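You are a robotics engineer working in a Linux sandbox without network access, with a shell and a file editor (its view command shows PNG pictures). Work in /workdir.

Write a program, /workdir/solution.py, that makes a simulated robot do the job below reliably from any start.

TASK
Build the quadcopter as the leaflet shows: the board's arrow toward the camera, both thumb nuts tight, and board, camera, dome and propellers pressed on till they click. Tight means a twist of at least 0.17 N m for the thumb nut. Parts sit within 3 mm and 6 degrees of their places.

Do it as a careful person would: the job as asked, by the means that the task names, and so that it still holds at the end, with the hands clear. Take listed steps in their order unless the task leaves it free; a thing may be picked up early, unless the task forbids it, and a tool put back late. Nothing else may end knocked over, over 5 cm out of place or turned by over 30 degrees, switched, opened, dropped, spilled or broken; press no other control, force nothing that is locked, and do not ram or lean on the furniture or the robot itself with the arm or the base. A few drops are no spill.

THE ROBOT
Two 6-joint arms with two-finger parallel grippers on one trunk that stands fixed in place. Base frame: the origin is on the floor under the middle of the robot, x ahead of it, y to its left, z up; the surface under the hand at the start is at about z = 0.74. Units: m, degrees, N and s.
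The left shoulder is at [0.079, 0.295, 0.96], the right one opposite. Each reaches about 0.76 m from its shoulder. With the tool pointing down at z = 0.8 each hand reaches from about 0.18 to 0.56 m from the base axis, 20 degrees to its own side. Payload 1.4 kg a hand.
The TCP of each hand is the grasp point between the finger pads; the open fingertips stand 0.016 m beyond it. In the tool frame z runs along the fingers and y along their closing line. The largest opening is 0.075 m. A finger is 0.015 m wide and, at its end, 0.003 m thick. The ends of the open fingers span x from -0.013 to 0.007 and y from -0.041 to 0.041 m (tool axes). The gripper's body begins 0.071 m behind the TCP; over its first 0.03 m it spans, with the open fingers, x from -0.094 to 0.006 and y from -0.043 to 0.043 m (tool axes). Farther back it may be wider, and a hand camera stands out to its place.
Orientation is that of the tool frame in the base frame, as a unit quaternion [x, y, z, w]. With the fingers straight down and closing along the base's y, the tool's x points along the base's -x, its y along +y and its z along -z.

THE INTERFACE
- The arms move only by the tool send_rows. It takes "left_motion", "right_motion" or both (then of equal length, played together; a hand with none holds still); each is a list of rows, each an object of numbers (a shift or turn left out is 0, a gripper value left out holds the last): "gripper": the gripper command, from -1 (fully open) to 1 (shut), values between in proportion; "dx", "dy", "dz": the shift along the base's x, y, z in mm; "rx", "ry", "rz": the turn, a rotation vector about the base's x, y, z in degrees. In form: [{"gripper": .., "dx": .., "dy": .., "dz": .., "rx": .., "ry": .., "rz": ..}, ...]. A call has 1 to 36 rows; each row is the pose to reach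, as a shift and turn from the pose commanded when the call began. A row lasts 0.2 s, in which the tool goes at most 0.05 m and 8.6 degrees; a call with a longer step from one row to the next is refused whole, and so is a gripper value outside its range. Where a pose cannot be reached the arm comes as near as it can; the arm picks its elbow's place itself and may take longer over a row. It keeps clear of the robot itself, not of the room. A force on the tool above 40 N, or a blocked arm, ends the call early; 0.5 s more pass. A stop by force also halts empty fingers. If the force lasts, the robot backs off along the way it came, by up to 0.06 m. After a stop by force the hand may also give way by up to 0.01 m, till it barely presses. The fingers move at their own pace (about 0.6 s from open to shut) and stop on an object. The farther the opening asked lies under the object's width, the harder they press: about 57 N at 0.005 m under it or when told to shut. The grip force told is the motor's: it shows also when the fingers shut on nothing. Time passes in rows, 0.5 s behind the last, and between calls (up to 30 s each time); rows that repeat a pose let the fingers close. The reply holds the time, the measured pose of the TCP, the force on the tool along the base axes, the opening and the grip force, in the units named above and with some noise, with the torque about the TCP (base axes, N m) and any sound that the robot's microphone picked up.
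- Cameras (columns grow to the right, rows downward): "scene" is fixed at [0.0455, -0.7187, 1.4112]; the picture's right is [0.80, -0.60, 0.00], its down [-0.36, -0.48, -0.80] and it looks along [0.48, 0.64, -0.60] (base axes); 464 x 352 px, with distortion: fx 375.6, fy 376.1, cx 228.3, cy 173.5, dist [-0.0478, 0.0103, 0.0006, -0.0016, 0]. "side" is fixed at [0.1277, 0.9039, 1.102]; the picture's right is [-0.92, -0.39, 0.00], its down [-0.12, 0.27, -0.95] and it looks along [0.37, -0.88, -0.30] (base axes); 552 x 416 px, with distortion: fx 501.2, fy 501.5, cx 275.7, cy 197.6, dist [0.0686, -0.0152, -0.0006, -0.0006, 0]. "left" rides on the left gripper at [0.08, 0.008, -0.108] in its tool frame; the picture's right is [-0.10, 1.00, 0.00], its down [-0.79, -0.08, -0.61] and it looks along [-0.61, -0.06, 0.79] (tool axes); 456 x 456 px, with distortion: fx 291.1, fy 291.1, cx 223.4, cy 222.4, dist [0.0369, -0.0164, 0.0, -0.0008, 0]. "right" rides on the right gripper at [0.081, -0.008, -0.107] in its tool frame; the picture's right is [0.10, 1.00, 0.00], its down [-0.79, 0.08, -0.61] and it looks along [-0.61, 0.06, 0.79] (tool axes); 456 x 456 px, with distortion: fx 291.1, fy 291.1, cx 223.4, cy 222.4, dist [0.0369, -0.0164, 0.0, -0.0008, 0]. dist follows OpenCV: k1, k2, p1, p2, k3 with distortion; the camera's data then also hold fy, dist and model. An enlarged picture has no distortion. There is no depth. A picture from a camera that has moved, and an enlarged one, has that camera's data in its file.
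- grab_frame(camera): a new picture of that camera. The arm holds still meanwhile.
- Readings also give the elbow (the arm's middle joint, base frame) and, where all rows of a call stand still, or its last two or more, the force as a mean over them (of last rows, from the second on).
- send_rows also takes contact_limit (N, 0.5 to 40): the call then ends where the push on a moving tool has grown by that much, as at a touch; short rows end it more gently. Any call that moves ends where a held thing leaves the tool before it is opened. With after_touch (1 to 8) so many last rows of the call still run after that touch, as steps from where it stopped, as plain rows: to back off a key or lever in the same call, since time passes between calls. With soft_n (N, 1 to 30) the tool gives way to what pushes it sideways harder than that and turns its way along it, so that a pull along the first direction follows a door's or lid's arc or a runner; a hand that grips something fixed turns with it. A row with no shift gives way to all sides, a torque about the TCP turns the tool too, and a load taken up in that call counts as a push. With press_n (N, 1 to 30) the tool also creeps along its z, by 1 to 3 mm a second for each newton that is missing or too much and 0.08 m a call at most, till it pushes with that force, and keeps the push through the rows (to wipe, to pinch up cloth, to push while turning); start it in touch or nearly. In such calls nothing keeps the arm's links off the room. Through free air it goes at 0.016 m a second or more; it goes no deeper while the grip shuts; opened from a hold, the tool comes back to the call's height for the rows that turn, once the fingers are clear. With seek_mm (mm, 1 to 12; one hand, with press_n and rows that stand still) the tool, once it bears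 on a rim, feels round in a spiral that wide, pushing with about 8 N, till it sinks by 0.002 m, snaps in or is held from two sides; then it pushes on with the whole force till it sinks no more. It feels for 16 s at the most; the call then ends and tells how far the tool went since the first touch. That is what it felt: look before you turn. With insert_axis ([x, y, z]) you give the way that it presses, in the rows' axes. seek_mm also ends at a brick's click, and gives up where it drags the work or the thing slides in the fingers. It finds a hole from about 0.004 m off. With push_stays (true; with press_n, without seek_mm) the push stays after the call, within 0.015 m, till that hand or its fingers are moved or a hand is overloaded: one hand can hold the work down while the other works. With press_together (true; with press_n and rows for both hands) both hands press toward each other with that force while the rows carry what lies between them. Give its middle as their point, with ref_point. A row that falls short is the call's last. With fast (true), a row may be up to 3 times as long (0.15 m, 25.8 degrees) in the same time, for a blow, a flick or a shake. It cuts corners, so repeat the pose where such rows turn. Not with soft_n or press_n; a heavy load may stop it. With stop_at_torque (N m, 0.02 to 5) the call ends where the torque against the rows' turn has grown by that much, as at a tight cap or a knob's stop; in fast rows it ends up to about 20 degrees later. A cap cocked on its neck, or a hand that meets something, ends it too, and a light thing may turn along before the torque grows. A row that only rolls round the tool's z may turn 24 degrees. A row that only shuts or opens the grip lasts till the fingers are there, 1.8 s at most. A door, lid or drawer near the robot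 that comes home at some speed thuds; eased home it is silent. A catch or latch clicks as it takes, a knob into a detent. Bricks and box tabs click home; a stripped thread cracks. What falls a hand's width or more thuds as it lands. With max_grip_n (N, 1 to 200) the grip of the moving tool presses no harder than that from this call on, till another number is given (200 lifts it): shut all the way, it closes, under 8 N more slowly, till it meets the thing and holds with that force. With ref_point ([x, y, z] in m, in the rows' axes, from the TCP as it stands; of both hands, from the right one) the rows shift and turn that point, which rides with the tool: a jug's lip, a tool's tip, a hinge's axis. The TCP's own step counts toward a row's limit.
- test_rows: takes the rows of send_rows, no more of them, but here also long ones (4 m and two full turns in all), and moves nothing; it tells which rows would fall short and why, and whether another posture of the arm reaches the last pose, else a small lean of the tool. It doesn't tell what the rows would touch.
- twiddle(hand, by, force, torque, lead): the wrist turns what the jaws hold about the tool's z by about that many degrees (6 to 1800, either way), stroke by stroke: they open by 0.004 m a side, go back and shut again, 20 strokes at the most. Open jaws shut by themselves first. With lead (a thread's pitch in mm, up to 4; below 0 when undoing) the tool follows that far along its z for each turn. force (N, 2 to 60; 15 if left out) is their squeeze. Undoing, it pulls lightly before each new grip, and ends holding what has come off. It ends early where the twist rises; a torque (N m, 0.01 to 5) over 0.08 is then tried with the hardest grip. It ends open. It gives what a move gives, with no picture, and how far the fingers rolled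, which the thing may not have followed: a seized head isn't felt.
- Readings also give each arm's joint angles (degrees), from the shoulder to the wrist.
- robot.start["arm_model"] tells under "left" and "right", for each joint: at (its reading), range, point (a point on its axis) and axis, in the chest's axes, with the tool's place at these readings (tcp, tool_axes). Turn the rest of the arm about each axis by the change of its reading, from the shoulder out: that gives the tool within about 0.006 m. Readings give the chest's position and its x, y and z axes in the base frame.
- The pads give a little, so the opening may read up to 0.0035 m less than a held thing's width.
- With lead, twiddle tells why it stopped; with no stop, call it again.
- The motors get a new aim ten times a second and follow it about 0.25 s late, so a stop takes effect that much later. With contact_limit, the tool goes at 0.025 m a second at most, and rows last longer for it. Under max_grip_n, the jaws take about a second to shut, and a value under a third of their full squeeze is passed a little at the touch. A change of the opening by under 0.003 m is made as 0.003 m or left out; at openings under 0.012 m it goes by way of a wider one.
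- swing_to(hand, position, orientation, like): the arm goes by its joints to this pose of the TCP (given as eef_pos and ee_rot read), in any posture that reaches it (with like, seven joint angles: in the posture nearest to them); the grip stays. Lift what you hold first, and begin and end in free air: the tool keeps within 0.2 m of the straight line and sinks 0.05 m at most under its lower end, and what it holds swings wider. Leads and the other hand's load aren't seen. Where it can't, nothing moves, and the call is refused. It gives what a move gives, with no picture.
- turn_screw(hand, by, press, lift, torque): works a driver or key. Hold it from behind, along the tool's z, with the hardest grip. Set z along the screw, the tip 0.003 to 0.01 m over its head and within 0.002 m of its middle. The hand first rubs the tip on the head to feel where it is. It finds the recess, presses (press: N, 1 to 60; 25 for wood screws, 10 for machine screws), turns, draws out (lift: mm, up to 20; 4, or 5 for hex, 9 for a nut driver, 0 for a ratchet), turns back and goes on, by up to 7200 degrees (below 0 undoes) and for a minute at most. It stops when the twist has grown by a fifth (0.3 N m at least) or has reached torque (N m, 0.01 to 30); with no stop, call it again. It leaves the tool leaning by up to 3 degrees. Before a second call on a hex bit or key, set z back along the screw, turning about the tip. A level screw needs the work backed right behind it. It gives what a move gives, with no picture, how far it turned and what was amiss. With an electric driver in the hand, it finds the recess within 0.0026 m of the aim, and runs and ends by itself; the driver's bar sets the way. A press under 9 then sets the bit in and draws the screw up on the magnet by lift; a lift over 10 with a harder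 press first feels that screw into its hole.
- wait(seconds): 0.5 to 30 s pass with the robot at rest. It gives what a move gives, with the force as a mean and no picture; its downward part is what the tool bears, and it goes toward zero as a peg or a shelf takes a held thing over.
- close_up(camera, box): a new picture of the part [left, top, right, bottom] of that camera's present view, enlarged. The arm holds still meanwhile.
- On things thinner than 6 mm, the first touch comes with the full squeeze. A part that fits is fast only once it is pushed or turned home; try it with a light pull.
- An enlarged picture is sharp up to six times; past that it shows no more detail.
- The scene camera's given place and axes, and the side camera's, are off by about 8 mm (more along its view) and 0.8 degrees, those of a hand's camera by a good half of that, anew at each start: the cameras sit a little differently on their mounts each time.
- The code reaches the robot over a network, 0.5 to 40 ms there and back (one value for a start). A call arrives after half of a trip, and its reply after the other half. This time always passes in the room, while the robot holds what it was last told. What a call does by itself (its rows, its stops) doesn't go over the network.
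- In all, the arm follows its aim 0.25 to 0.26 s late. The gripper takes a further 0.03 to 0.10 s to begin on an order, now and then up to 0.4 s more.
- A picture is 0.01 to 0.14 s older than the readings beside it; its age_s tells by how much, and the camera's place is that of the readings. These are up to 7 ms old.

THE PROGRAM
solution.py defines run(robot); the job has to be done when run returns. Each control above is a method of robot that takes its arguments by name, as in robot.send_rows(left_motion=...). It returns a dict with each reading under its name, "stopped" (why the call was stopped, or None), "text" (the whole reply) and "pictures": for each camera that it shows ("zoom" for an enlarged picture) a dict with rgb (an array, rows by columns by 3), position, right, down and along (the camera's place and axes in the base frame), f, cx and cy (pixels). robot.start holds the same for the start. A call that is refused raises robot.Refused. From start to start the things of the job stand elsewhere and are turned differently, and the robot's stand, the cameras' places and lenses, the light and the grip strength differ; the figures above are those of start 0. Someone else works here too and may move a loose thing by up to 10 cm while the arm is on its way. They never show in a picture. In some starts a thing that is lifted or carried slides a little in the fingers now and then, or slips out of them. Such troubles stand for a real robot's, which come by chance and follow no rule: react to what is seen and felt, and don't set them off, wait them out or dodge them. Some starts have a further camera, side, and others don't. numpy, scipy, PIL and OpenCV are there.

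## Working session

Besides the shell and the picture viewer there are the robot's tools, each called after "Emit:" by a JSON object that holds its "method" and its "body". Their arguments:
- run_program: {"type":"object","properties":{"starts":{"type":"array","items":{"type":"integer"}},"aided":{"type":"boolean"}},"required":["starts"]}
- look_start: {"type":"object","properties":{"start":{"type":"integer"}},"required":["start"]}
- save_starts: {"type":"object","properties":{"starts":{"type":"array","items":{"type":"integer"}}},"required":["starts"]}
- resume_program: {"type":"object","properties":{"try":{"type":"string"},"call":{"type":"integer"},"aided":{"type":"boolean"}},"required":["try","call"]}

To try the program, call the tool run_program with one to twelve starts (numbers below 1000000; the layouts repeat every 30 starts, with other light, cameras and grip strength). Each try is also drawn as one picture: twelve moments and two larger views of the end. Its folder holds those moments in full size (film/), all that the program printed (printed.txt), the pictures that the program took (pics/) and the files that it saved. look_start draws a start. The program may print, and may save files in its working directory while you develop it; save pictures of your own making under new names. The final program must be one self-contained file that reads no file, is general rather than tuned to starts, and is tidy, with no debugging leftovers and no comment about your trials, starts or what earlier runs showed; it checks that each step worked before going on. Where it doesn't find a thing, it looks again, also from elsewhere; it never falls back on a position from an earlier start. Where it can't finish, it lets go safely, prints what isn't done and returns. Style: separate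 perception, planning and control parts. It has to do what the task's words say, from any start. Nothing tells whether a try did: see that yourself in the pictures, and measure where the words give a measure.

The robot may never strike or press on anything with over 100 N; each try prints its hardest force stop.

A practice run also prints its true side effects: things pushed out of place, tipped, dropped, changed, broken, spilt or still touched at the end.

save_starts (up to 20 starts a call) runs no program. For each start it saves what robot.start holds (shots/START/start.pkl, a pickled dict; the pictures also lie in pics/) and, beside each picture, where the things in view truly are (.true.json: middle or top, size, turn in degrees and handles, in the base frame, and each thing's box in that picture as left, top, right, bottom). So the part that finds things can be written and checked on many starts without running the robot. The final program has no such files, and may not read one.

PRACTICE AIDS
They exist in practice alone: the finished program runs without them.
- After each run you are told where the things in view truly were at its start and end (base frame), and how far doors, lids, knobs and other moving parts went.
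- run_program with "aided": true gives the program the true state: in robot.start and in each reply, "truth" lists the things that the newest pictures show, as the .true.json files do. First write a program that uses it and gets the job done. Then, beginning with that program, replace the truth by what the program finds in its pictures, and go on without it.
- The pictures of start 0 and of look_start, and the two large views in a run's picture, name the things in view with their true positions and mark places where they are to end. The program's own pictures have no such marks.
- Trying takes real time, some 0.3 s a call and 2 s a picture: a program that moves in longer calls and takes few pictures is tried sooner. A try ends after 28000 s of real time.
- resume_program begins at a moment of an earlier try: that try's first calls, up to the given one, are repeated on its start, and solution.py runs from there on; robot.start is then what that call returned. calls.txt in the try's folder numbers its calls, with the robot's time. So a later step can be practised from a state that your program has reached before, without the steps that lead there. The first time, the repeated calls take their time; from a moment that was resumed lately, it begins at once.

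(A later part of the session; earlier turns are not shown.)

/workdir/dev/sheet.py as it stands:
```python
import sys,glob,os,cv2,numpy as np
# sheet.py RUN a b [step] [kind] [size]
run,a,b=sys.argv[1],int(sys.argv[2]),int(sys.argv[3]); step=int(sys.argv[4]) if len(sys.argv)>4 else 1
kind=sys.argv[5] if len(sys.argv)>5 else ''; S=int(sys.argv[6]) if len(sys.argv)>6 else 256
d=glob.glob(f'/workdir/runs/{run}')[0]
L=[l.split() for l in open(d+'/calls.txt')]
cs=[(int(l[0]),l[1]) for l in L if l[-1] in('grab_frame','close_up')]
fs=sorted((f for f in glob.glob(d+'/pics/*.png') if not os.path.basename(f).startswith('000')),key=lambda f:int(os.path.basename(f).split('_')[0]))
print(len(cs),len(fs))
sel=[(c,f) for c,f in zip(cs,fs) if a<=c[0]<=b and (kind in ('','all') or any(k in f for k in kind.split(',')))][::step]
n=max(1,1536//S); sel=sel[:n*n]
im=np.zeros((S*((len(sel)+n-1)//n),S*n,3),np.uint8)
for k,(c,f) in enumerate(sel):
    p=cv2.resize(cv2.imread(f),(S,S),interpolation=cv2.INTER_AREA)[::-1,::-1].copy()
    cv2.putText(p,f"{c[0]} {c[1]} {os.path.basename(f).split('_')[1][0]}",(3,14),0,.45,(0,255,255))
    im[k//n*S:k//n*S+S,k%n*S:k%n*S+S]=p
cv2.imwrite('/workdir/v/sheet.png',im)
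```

View /workdir/runs/068_start279/film.png

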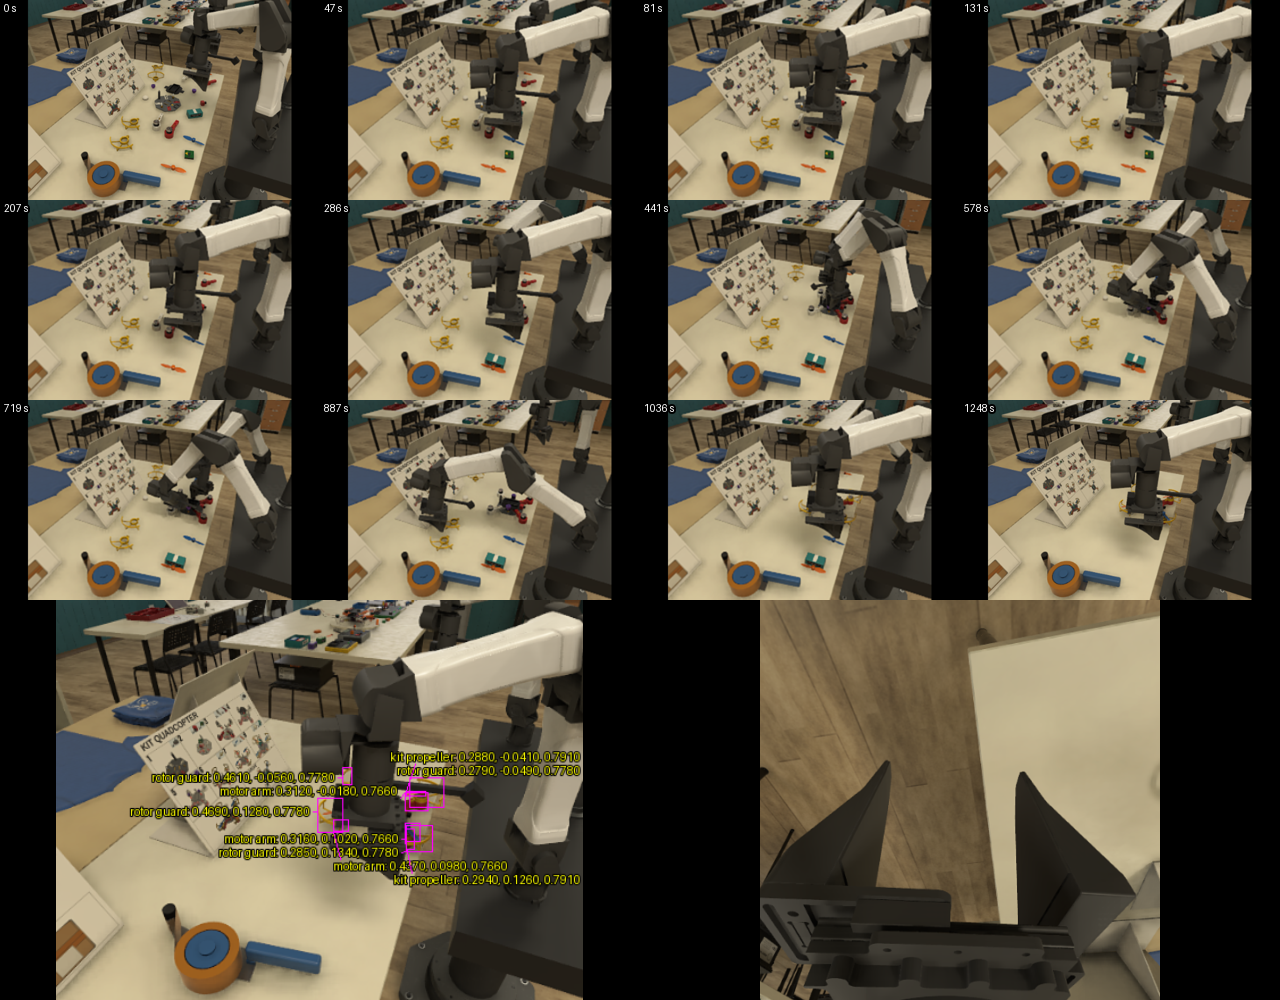

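```bash
cd /workdir; python3 dev/sheet.py 068_start279 1060 1300 1 left,right 256; awk 'NR>1{d=$2-p; if(d>4.5) print $0, "dt", d} {p=$2}' runs/068_start279/calls.txt | tail -30
```

```text
496 496
200 185.5 s send_rows dt 5
365 315.4 s send_rows dt 5
544 481.6 s send_rows dt 4.8
553 498.2 s send_rows dt 4.7
562 514.8 s send_rows dt 4.7
580 536.2 s send_rows dt 4.7
597 558.2 s send_rows dt 5
609 575.8 s send_rows dt 4.7
619 593.1 s send_rows dt 4.7
686 695.9 s send_rows dt 5
702 714.3 s send_rows dt 4.9
741 758.2 s send_rows dt 4.8
831 836.3 s send_rows dt 4.7
848 856.7 s send_rows dt 4.6
1090 1054.8 s send_rows dt 4.8
1203 1154.7 s send_rows dt 4.8
```

View /workdir/v/sheet.png

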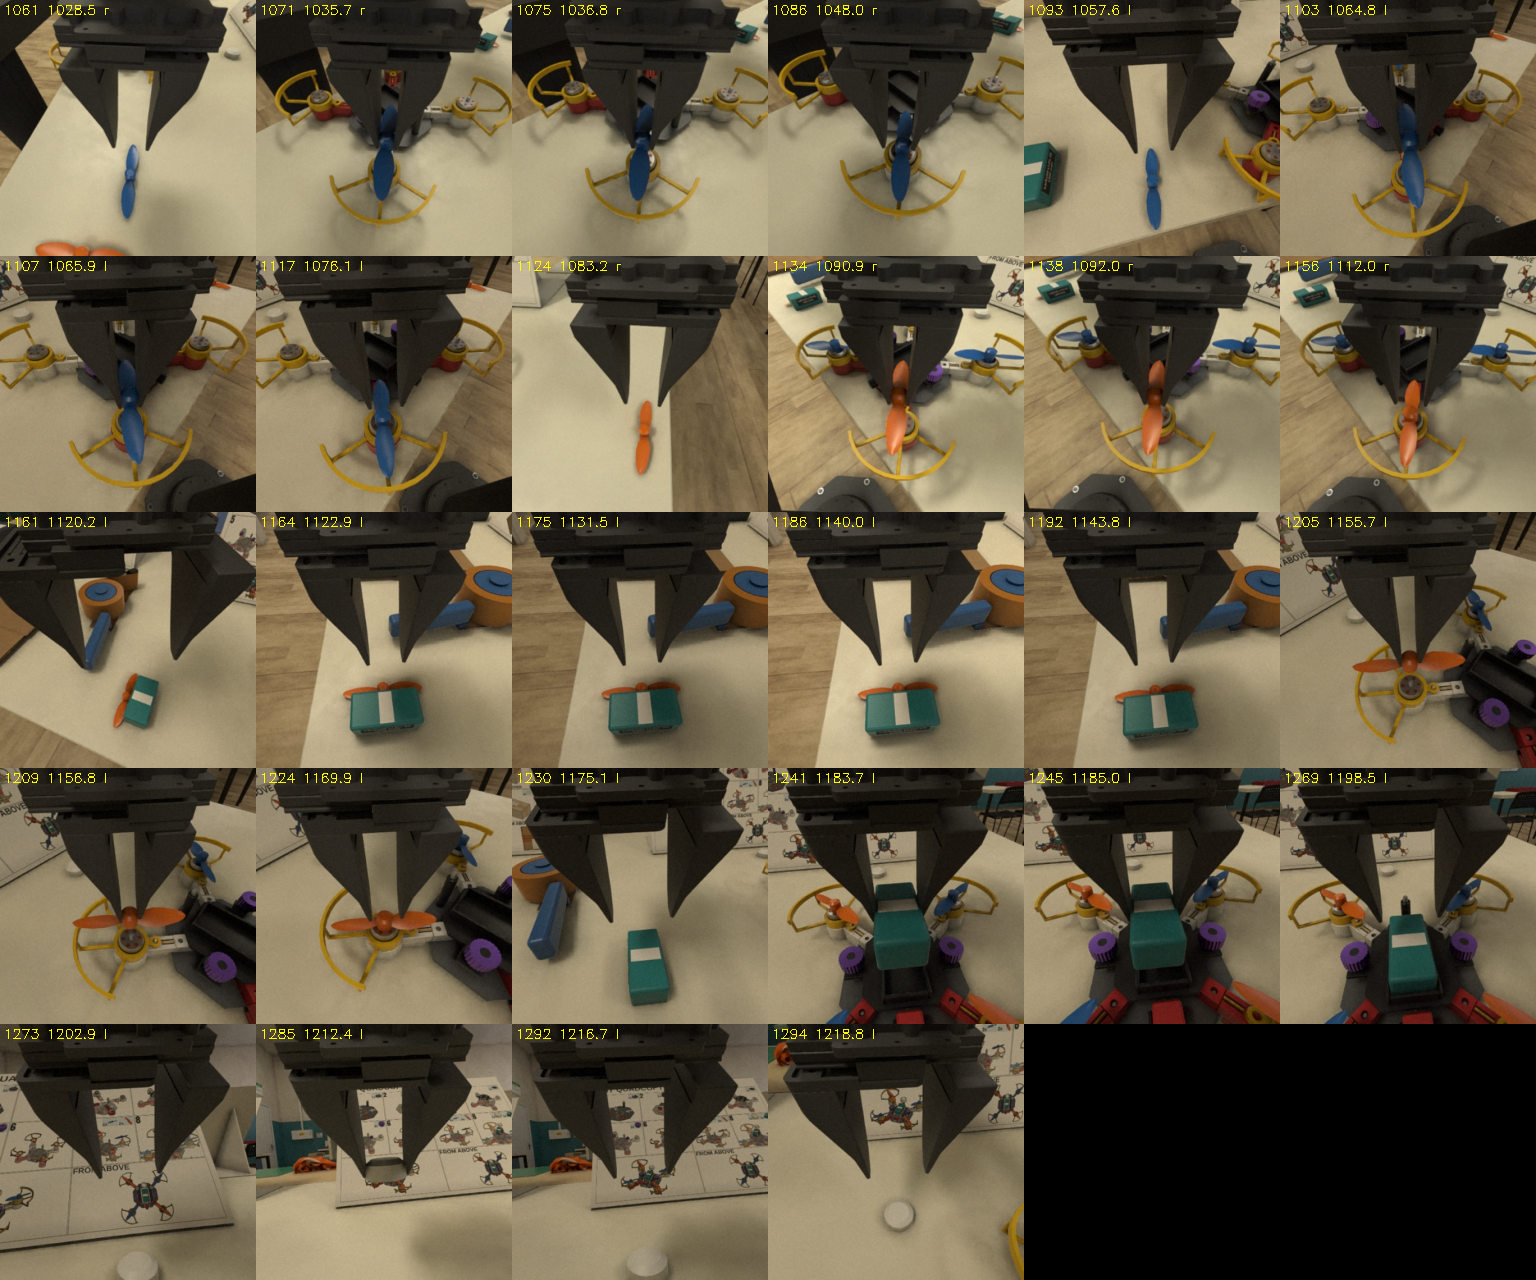

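```bash
cd /workdir; python3 dev/sheet.py 068_start279 60 300 1 left,right 220; sed -n 178,196p runs/068_start279/calls.txt | tr '\n' ';'
```

```text
496 496
178 158.4 s send_rows;179 161.3 s send_rows;180 162.6 s send_rows;181 163.3 s send_rows;182 164.2 s send_rows;183 164.2 s grab_frame;184 164.4 s close_up;185 165.4 s send_rows;186 166.1 s swing_to;187 169.6 s send_rows;188 170.4 s send_rows;189 171.1 s swing_to;190 175.2 s send_rows;191 176.2 s wait;192 176.2 s grab_frame;193 176.3 s close_up;194 177.5 s send_rows;195 177.5 s close_up;196 178.5 s send_rows;
```

View /workdir/v/sheet.png

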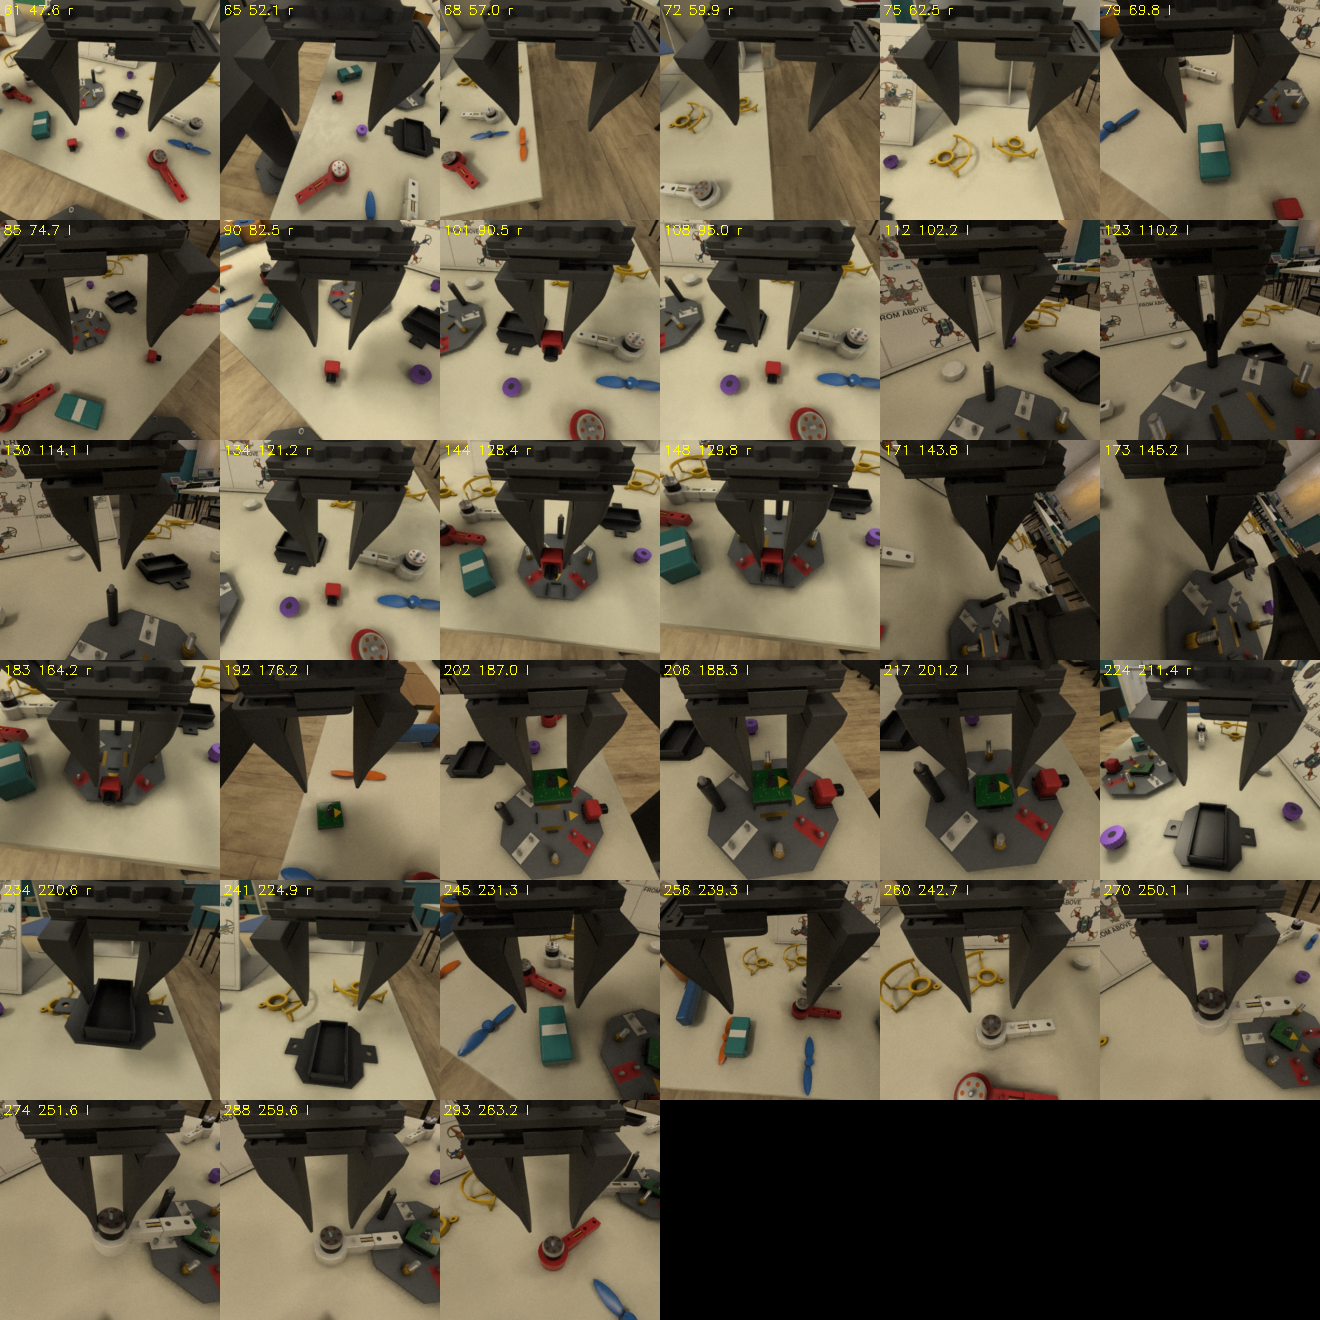

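```bash
cd /workdir; sed -n 1,330p src/h_plan.py
```

```text
# ======================================================================================
# Planning: grips, room for the gripper, and places on the table
# ======================================================================================

# How high over its seat a part first meets its fit, and how high it rests until it is fastened (mm).
FITS = {'camera': (4.5, 1.5), 'board': (4.5, 1.3), 'arm': (11, 0), 'plate': (18.3, 0.5), 'nut': (14.3, 6),
        'guard': (19.5, 0), 'prop': (8, 1.5), 'battery': (13, 0), 'dome': (7, 1.5)}
CLICKING = ('camera', 'board', 'prop', 'dome')


class Seat:
    """A place that the leaflet shows for a part: a pose on the hub, or on the part in another seat."""

    def __init__(self, base, kind, colour, x=0.0, y=0.0, z=0.0, yaw=0.0):
        self.base, self.kind, self.colour = base, kind, colour
        self.local = place(yaw=yaw) @ place(x * MM, y * MM, z * MM)
        self.entry, self.rest = np.array(FITS[kind]) * MM
        self.part, self.done = None, False

    def __str__(self):
        return f'{self.colour} {self.kind}'

    @property
    def parent(self):
        return self.base.part if isinstance(self.base, Seat) else self.base

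    @property
    def T(self):
        return self.parent.T @ self.local

    @property
    def off(self):
        """How far its part is believed to lie off it, along its own axes."""
        return (inv(self.local) @ self.part.local)[:3, 3]

    def poses(self):
        """All poses of a part that fill this seat."""
        return [self.T @ place(yaw=yaw) for yaw in range(0, 360, PERIODS.get(self.kind, 360) or 30)]

    def turn_like(self, goal):
        """Of the poses that fill this seat, settles on the one that is turned most like a goal."""
        self.local = inv(self.parent.T) @ min(self.poses(), key=lambda T: abs(wrap(yaw_of(inv(T) @ goal))))

    def is_filled(self, off):
        """Whether a part that lies off this seat by a twist is in it, fastened or not."""
        turned = abs(off[5]) if PERIODS.get(self.kind, 360) and self.kind != 'prop' else 0
        return (length(off[:2]) < 2.5 * MM and off[2] < 2 * MM + (0 if self.done else self.rest)
                and max(length(off[3:5]), turned) < 5 * DEG)


def leaflet(hub):
    """The seats, step by step. The hub's camera is toward its -y, and the board's arrow toward the board's -y."""
    arms = {yaw: Seat(hub, 'arm', colour, REACH, yaw=yaw) for yaw, colour in ARM_COLOURS.items()}
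    plate = Seat(hub, 'plate', 'black', 0, 0, BEAM)
    return [[Seat(hub, 'camera', 'red', 0, SOCKET_AT, DECK)], [Seat(hub, 'board', 'green', 0, 0, DECK)],
            list(arms.values()),
            [plate],
            [Seat(hub, 'nut', 'purple', side * STUD, 0, PLATE) for side in (-1, 1)],
            [Seat(arm, 'guard', 'yellow', 0, 0, BEAM) for arm in arms.values()],
            [Seat(arm, 'prop', PROP_COLOURS[yaw], 0, 0, MOTOR) for yaw, arm in arms.items()],
            [Seat(plate, 'battery', 'teal', 0, 0, PLATE - BEAM)], [Seat(hub, 'dome', 'white', 0, MAST_AT, MAST)]]


ANY = tuple(range(0, 360, 15))
TILTS = (-10, 0, 8, 16, 24, 32, 40, 48)
# Where a part may be pinched: the middle and the fingertips' height (mm), the width (mm), the headings, and a cost.
HOLDS = {
    'hub': [((0, MAST_AT, 30), 11.8, ANY, 0)],
    'camera': [((0, 0, 8), 22, (90, 270), 0), ((0, -5.5, 6), 29, (0, 180), 3)],
    'board': [((0, 0, 6.2), 36, (0, 90, 180, 270), 0)],
    'arm': [((-52, 0, 13), 16, (0, 180), 0), ((0, 0, 26.5), 27.9, ANY, 0.5)],
    'plate': [((0, 0, 7), 44.2, (90, 270), 0)],
    'nut': [((0, 0, 9), 24.6, ANY, 0)],
    'guard': [((0, 0, 2.5), 39.2, ANY, 0), ((0, 0, 6.5), 39.2, ANY, 1.5)],
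    'prop': [((0, 0, 3), 15, ANY, 0), ((0, 0, 9.8), 15, ANY, 3)],
    'battery': [((0, 0, 15), 36.7, (90, 270), 0)],
    'dome': [((0, 0, 2.5), 34.1, ANY, 0)],
}
# Where a part that lies on its side may also be pinched between its top and its bottom: the middle and the width (mm).
HOLDS_ACROSS = {
    'arm': [((-40, 0, 12.2), 24.4), ((-69, 0, 16.75), 13.5), ((0, -11.5, 21.5), 43), ((0, 11.5, 21.5), 43)],
    'battery': [((x, y, 15), 30) for x in (-13, 13) for y in (-20, 0, 20)], 'camera': [((0, 0, 12), 24)],
    'nut': [((0, 0, 10.5), 21)], 'prop': [((0, 0, 8), 16)], 'dome': [((0, 0, 8), 16)], 'board': [((0, 0, 6), 12)],
}
# The turns of the tool (degrees) with which a part may be set down on an edge, to drop onto its base when let go.
SLANTS = [(0, pitch, 0) for pitch in (0, -6, 6, -12, 12, -20, 20, -30, 30)] + [(-35, 0, 0), (35, 0, 0)]
PINCH = np.array([1, 0, 10]) * MM
FINGERTIP = np.array([(6.8, 0, 15), (5.1, 0, 16), (-3.3, 0, 16), (-5.4, 0, 15)]) * MM
# The room left beside each finger when taking a part, and when letting it go.
TAKE_GAP, LEAVE_GAP = 6 * MM, 4 * MM
NUT_OPENING = 0.036


def gripper_points():
    """Points along the edges of the shut gripper and of its camera, and how each moves with the opening."""
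    camera, rails = box(74, 103, -20, 20, -137, -105, 'black'), box(-94, 7, -52, 52, -71, -58, 'black')
    model = Model([Solid(solid.rings, solid.colour) for solid in gripper_solids(0) + [camera, rails]])
    points, slides = [], []
    for a, b in model.edges[:, :2]:
        solid = np.searchsorted(model.first_corner, a, side='right') - 1
        hull, ends = model.hulls(model.corners)[solid], model.corners[[a, b]]
        finger, count = abs(hull[:, 1].mean()) > 0.5 * MM and np.ptp(hull[:, 1]) < 30 * MM, length(ends[1] - ends[0])
        points.append(np.linspace(*ends, int(count / (4 * MM if ends[0, 2] > -30 * MM else 10 * MM)) + 2))
        slides.append(np.full(len(points[-1]), np.sign(hull[:, 1].mean()) / 2 if finger else 0.0))
    points, slides = np.vstack(points), np.concatenate(slides)
    keep = np.unique(np.c_[np.rint(points / (2 * MM)), slides], axis=0, return_index=True)[1]
    return points[keep], np.outer(slides[keep], (0, 1, 0))


GRIPPER_POINTS, GRIPPER_SLIDES = gripper_points()


def gripper_cloud(tools, openings):
    """The gripper's points at each of many tool poses."""
    points = GRIPPER_POINTS + GRIPPER_SLIDES * np.reshape(openings, (-1, 1, 1))
    return points @ tools[:, :3, :3].transpose(0, 2, 1) + tools[:, None, :3, 3]


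def holding_down(hand, spot=None):
    """The pose on the hub at which a hand's shut fingertips hold it down, leaning out of the other hand's way.

    Unless another spot is given, they stand on the deck, across from the camera's socket.
    """
    spot = np.array([-22 * hand.side, MAST_AT, DECK]) * MM if spot is None else spot
    return pose(rz(90 - 10 * hand.side) @ rx(-47 * hand.side) @ DOWN, spot) @ place(z=-16 * MM)


class Relief:
    """The heights of some bodies on a grid: what is met by anything that comes straight down."""

    def __init__(self, bodies, corner, size, cell, floor):
        self.corner, self.cell = np.array(corner[:2]), cell
        self.heights = np.full([int(s / cell) for s in size], floor, np.float32)
        hulls = [hull for model, T in bodies for hull in model.hulls(apply(T, model.corners))]
        for hull in sorted(hulls, key=lambda h: h[:, 2].max()):
            cells = np.rint((hull[:, :2] - self.corner)[:, ::-1] / cell * 16).astype(np.int32)
            cv2.fillConvexPoly(self.heights, cv2.convexHull(cells), float(hull[:, 2].max()), shift=4)

    @classmethod
    def of_table(cls, bodies):
        return cls(bodies, GRID[0, 0], np.array(GRID.shape[:2]) * CELL + 1e-6, CELL / 2, TABLE - 3 * MM)

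    @classmethod
    def of_model(cls, model, lie):
        return cls([(model, lie)], (-0.12, -0.12), (0.24, 0.24), 0.5 * MM, -1.0)

    def grown(self, by):
        wider = copy.copy(self)
        wider.heights = cv2.dilate(self.heights, disc(round(by / self.cell)))
        return wider

    def under(self, points):
        cells = np.rint((points[..., :2] - self.corner) / self.cell).astype(int)
        return self.heights[tuple(np.clip(cells[..., k], 0, self.heights.shape[k] - 1) for k in (0, 1))]

    def clearance(self, clouds):
        return (clouds[..., 2] - self.under(clouds)).min(axis=-1)


def steepness(tools):
    """The whole degrees by which each tool points away from straight down."""
    return np.rint(np.degrees(np.arccos(np.clip(-tools[:, 2, 2], -1, 1))))


def levelled(up):
    """The least turn that makes a direction the vertical."""
    axis = np.cross(up, (0, 0, 1))
    return pose(turn(axis / np.sinc(math.asin(length(axis)) / math.pi)))


def upright_holds(kind):
    """Tool poses on a part that stands upright, with their widths and costs."""
    for (point, width, headings, cost), tilt in itertools.product(HOLDS[kind], TILTS):
        for heading in headings:
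            R = aimed((0, 0, 0), heading, tilt)[:3, :3]
            offset = np.r_[(R @ PINCH)[:2], (FINGERTIP @ R[2]).min()]
            yield pose(R, np.array(point) * MM - offset), width * MM, cost + (tilt < 0)


def fallen_holds(kind):
    """Tool poses on a part from all round, with their widths and costs."""
    pinches = [(place(*np.add(point, (0, 0, up)) * MM, heading), width, cost)
               for point, width, headings, cost in HOLDS[kind] for heading in headings for up in (4, 8)]
    pinches += [(pose(rx(side), np.array(point) * MM), width, 0)
                for point, width in HOLDS_ACROSS.get(kind, ()) for side in (-90, 90)]
    for (T, width, cost), pitch in itertools.product(pinches, range(0, 360, 10)):
        yield T @ pose(ry(pitch)) @ pose(None, -PINCH), width * MM, cost


class Grips:
    """Ways to hold a part: the tool's poses in its frame on taking it and on leaving it, the widths and the costs."""

    def __init__(self, model, picks, widths, costs, tools=None):
        self.model, self.picks, self.widths, self.costs = model, np.array(picks), np.array(widths), np.array(costs)
        self.tools = self.picks if tools is None else tools

    @classmethod
    def of_loose(cls, part, holds, lie, least_gap=3 * MM, up=(0, 0, 1)):
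        """Those holds at which the open fingers come down past the part itself when it lies so, given its way up."""
        lie, grips = pose(lie[:3, :3]), cls(part.model, *zip(*holds))
        grips = grips.only(steepness(lie @ grips.picks) < 55)
        grips.costs = grips.costs + steepness(lie @ grips.picks) / 12
        lie = levelled(up) @ lie
        own = Relief.of_model(part.model, lie).grown(1.5 * MM)
        return grips.only(np.all([own.clearance(gripper_cloud(lie @ grips.picks, grips.widths + 2 * gap)) > 1 * MM
                                  for gap in (least_gap, TAKE_GAP)], axis=0))

    @classmethod
    def of_askew(cls, part, room):
        """The grips on a part that lies askew, raised as far as the things round it ask, if both fingers still bite."""
        grips = cls.of_loose(part, fallen_holds(part.kind), part.T, 5 * MM, part.up)
        tools, lie = part.T @ grips.picks, levelled(part.up) @ pose(part.T[:3, :3])
        clouds = gripper_cloud(tools, grips.widths + 2 * TAKE_GAP)
        clearances = [room.margins[0].clearance(clouds + back * MM * part.up) for back in (0, 12, 24, 36)]
        lifts = np.maximum(3 * MM - np.min(clearances, axis=0), 0) / part.up[2]
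        tools[:, :3, 3] += np.outer(lifts, part.up)
        grips = cls(part.model, inv(part.T) @ tools, grips.widths, grips.costs + lifts / (2 * MM))
        own, clouds = Relief.of_model(part.model, lie), gripper_cloud(lie @ grips.picks, grips.widths - 3 * MM)
        bites = np.min([-own.clearance(clouds[:, GRIPPER_SLIDES[:, 1] * side > 0]) for side in (-1, 1)], axis=0)
        return grips.only((lifts < 2 * MM) | (lifts < 12 * MM) & (bites > 4 * MM))

    @classmethod
    def of_held(cls, part):
        return cls(part.model, [inv(part.local)], [part.parent.opening], [0.0])

    def only(self, keep):
        return Grips(self.model, self.picks[keep], self.widths[keep], self.costs[keep], self.tools[keep])

    def slanted(self, lie):
        """These grips at each slant that keeps the gripper over the table while it leaves the part to lie so."""
        lie, n = pose(lie[:3, :3]), len(self.picks)
        grips, floor = self.only(np.tile(np.arange(n), len(SLANTS))), apply(lie, self.model.corners)[:, 2].min()
        tools = lie @ grips.picks @ np.repeat([pose(turn(np.array(slant) * DEG)) for slant in SLANTS], n, axis=0)
        poses = tools @ np.linalg.inv(grips.picks)
        tools[:, 2, 3] += floor - (poses[:, 2, :3] @ self.model.corners.T).min(axis=1) - poses[:, 2, 3]
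        grips.tools = inv(lie) @ tools
        grips.costs = grips.costs + np.repeat(np.linalg.norm(SLANTS, axis=1), n) / 3 + steepness(tools) / 24
        grips = grips.only(steepness(tools) < 65)
        clouds = gripper_cloud(lie @ grips.tools, grips.widths + 2 * LEAVE_GAP)
        return grips.only(clouds[..., 2].min(axis=1) > floor - 3 * MM)


class Room:
    """Rates tool poses by the arm's reach and by how near the gripper comes to things.

    A move that is under way is judged more leniently than one that is being chosen.
    """

    def __init__(self, bodies, unknown, under_way=False):
        self.relief, self.unknown = Relief.of_table(bodies), unknown
        self.margins = [self.relief.grown(by * MM) for by in (2, 6, 10)]
        self.least_gap, self.least_margin = (-0.5 * MM, -2.5) if under_way else (2 * MM, 0)

    def costs(self, hand, tools, openings):
        """The cost of coming straight down to each pose; infinite where that can't be done."""
        tools, openings = tools.reshape(-1, 4, 4), np.broadcast_to(openings, tools.shape[:-2]).ravel()
        margin = np.minimum(hand.gauge.margin(tools), hand.gauge.margin(raised(tools, 0.07)))
        costs, within = np.full(len(tools), np.inf), np.nonzero(margin > self.least_margin)[0]
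        clouds = gripper_cloud(tools[within], openings[within])
        tight = [relief.clearance(clouds) < self.least_gap for relief in self.margins]
        trunk = np.any((clouds[..., 0] < 0.15) & (np.abs(clouds[..., 1]) < 0.2)
                       | (np.linalg.norm(clouds[..., :2] - hand.linkage.foot[:2], axis=2) < 0.1), axis=1)
        unknown = np.mean(clouds[..., 2] < self.unknown.under(clouds), axis=1)
        roll = np.abs(hand.linkage.solve(tools[within])[:, 5])
        costs[within] = np.where(tight[0] | trunk, np.inf, 2.5 * tight[1] + tight[2] + 8 * np.sqrt(unknown)
                                 + 0.15 * np.maximum(12 - margin[within], 0) + (roll / 110) ** 2)
        return costs


class Move:
    """Which hand takes which part with which grip, and the pose that it brings it to.

    A move with a seat mounts the part there; one with a stroke rakes it over the table by that shift of the hand.
    """

    def __init__(self, cost, hand, part, tool, width, goal, stroke=None):
        self.cost, self.hand, self.part, self.tool, self.width, self.goal = cost, hand, part, tool, width, goal
        self.seat, self.stroke = None, stroke


def footprint(part, lie):
    """Points that cover the outline of a part from above when it lies so."""
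    own = Relief.of_model(part.model, lie)
    return np.unique(np.rint((np.argwhere(own.heights > 0) * own.cell + own.corner) / (4 * MM)), axis=0) * 4 * MM


def hooks(part, toward):
    """Poses at which the shut fingertips stand behind an edge of a part, the spots that they catch, and a cost."""
    own, heading = Relief.of_table([(part.model, part.T)]), math.degrees(math.atan2(-toward[1], -toward[0]))
    own.heights = np.maximum(own.heights, TABLE + 0.5 * MM)
    near, far, fingers = own.grown(2 * MM), own.grown(4 * MM), GRIPPER_POINTS[GRIPPER_POINTS[:, 2] > -40 * MM]
    steps, across = np.arange(-0.08, 0.08, 0.004), np.cross(toward, (0, 0, 1))
    shifts = np.array([pose(None, (x, y, 0)) for x in steps for y in steps])
    for roll, tilt in itertools.product((0, 90, -90), (24, 32, 40, 46, 52, 58)):
        tools = shifts @ aimed(part.middle, heading, tilt) @ place(yaw=roll)
        tools[:, 2, 3] += 1 * MM - far.clearance(fingers @ tools[0, :3, :3].T + tools[:, None, :3, 3])
        drawn = fingers @ tools[0, :3, :3].T + tools[:, None, :3, 3] + 0.018 * toward
        depths = -np.max([near.clearance(drawn + aside * MM * across) for aside in (-10, -5, 0, 5, 10)], axis=0)
        for k in np.nonzero(depths > 3 * MM)[0]:
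            spot = drawn[k, np.argmax(near.under(drawn[k]) - drawn[k, :, 2])]
            yield tools[k], spot, tilt / 12 + 400 * max(8 * MM - depths[k], 0) + 100 * (drawn[k, :, 2].min() - TABLE)


def slide(part, spot, step):
    """The poses that a part takes on the table while a spot of it is drawn along, step by step."""
    T, local, corners = part.T, apply(inv(part.T), spot), part.model.corners[:, :2]
    for count in itertools.count(1):
        lever = T[:2, :2] @ (local[:2] - corners.mean(axis=0))
        yaw = (lever[0] * step[1] - lever[1] * step[0]) / (corners.var(axis=0).sum() + lever @ lever)
        T = place(*(spot + count * step)[:2], TABLE, yaw_of(T) + yaw / DEG) @ place(*-local[:2])
        yield T


# The rough shape of the finished quadcopter.
FINISHED = Model([prism(circle(0, 0, 75), 0, 65, 'grey'),
                  *[prism(circle(REACH, 0, 60), 0, 57, 'grey').turned(yaw) for yaw in ARM_COLOURS]])


class Planner:
    """Chooses the moves that fill the seats, and those that make way for them; it shuns what has failed before."""

    def __init__(self, scene):
        self.scene, self.site, self.failures = scene, None, []
        self.grips = {kind: Grips.of_loose(part, upright_holds(kind), np.eye(4))
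                      for kind, part in {part.kind: part for part in scene.parts}.items()}
        # Wherever the table is not known to be bare, a thing may stand on it.
        self.unknown = Relief([], GRID[0, 0], np.array(GRID.shape[:2]) * CELL + 1e-6, CELL, 0)
        self.unknown.heights[~scene.bare] = TABLE + 0.13

    def room(self, without, under_way=False, more=()):
```

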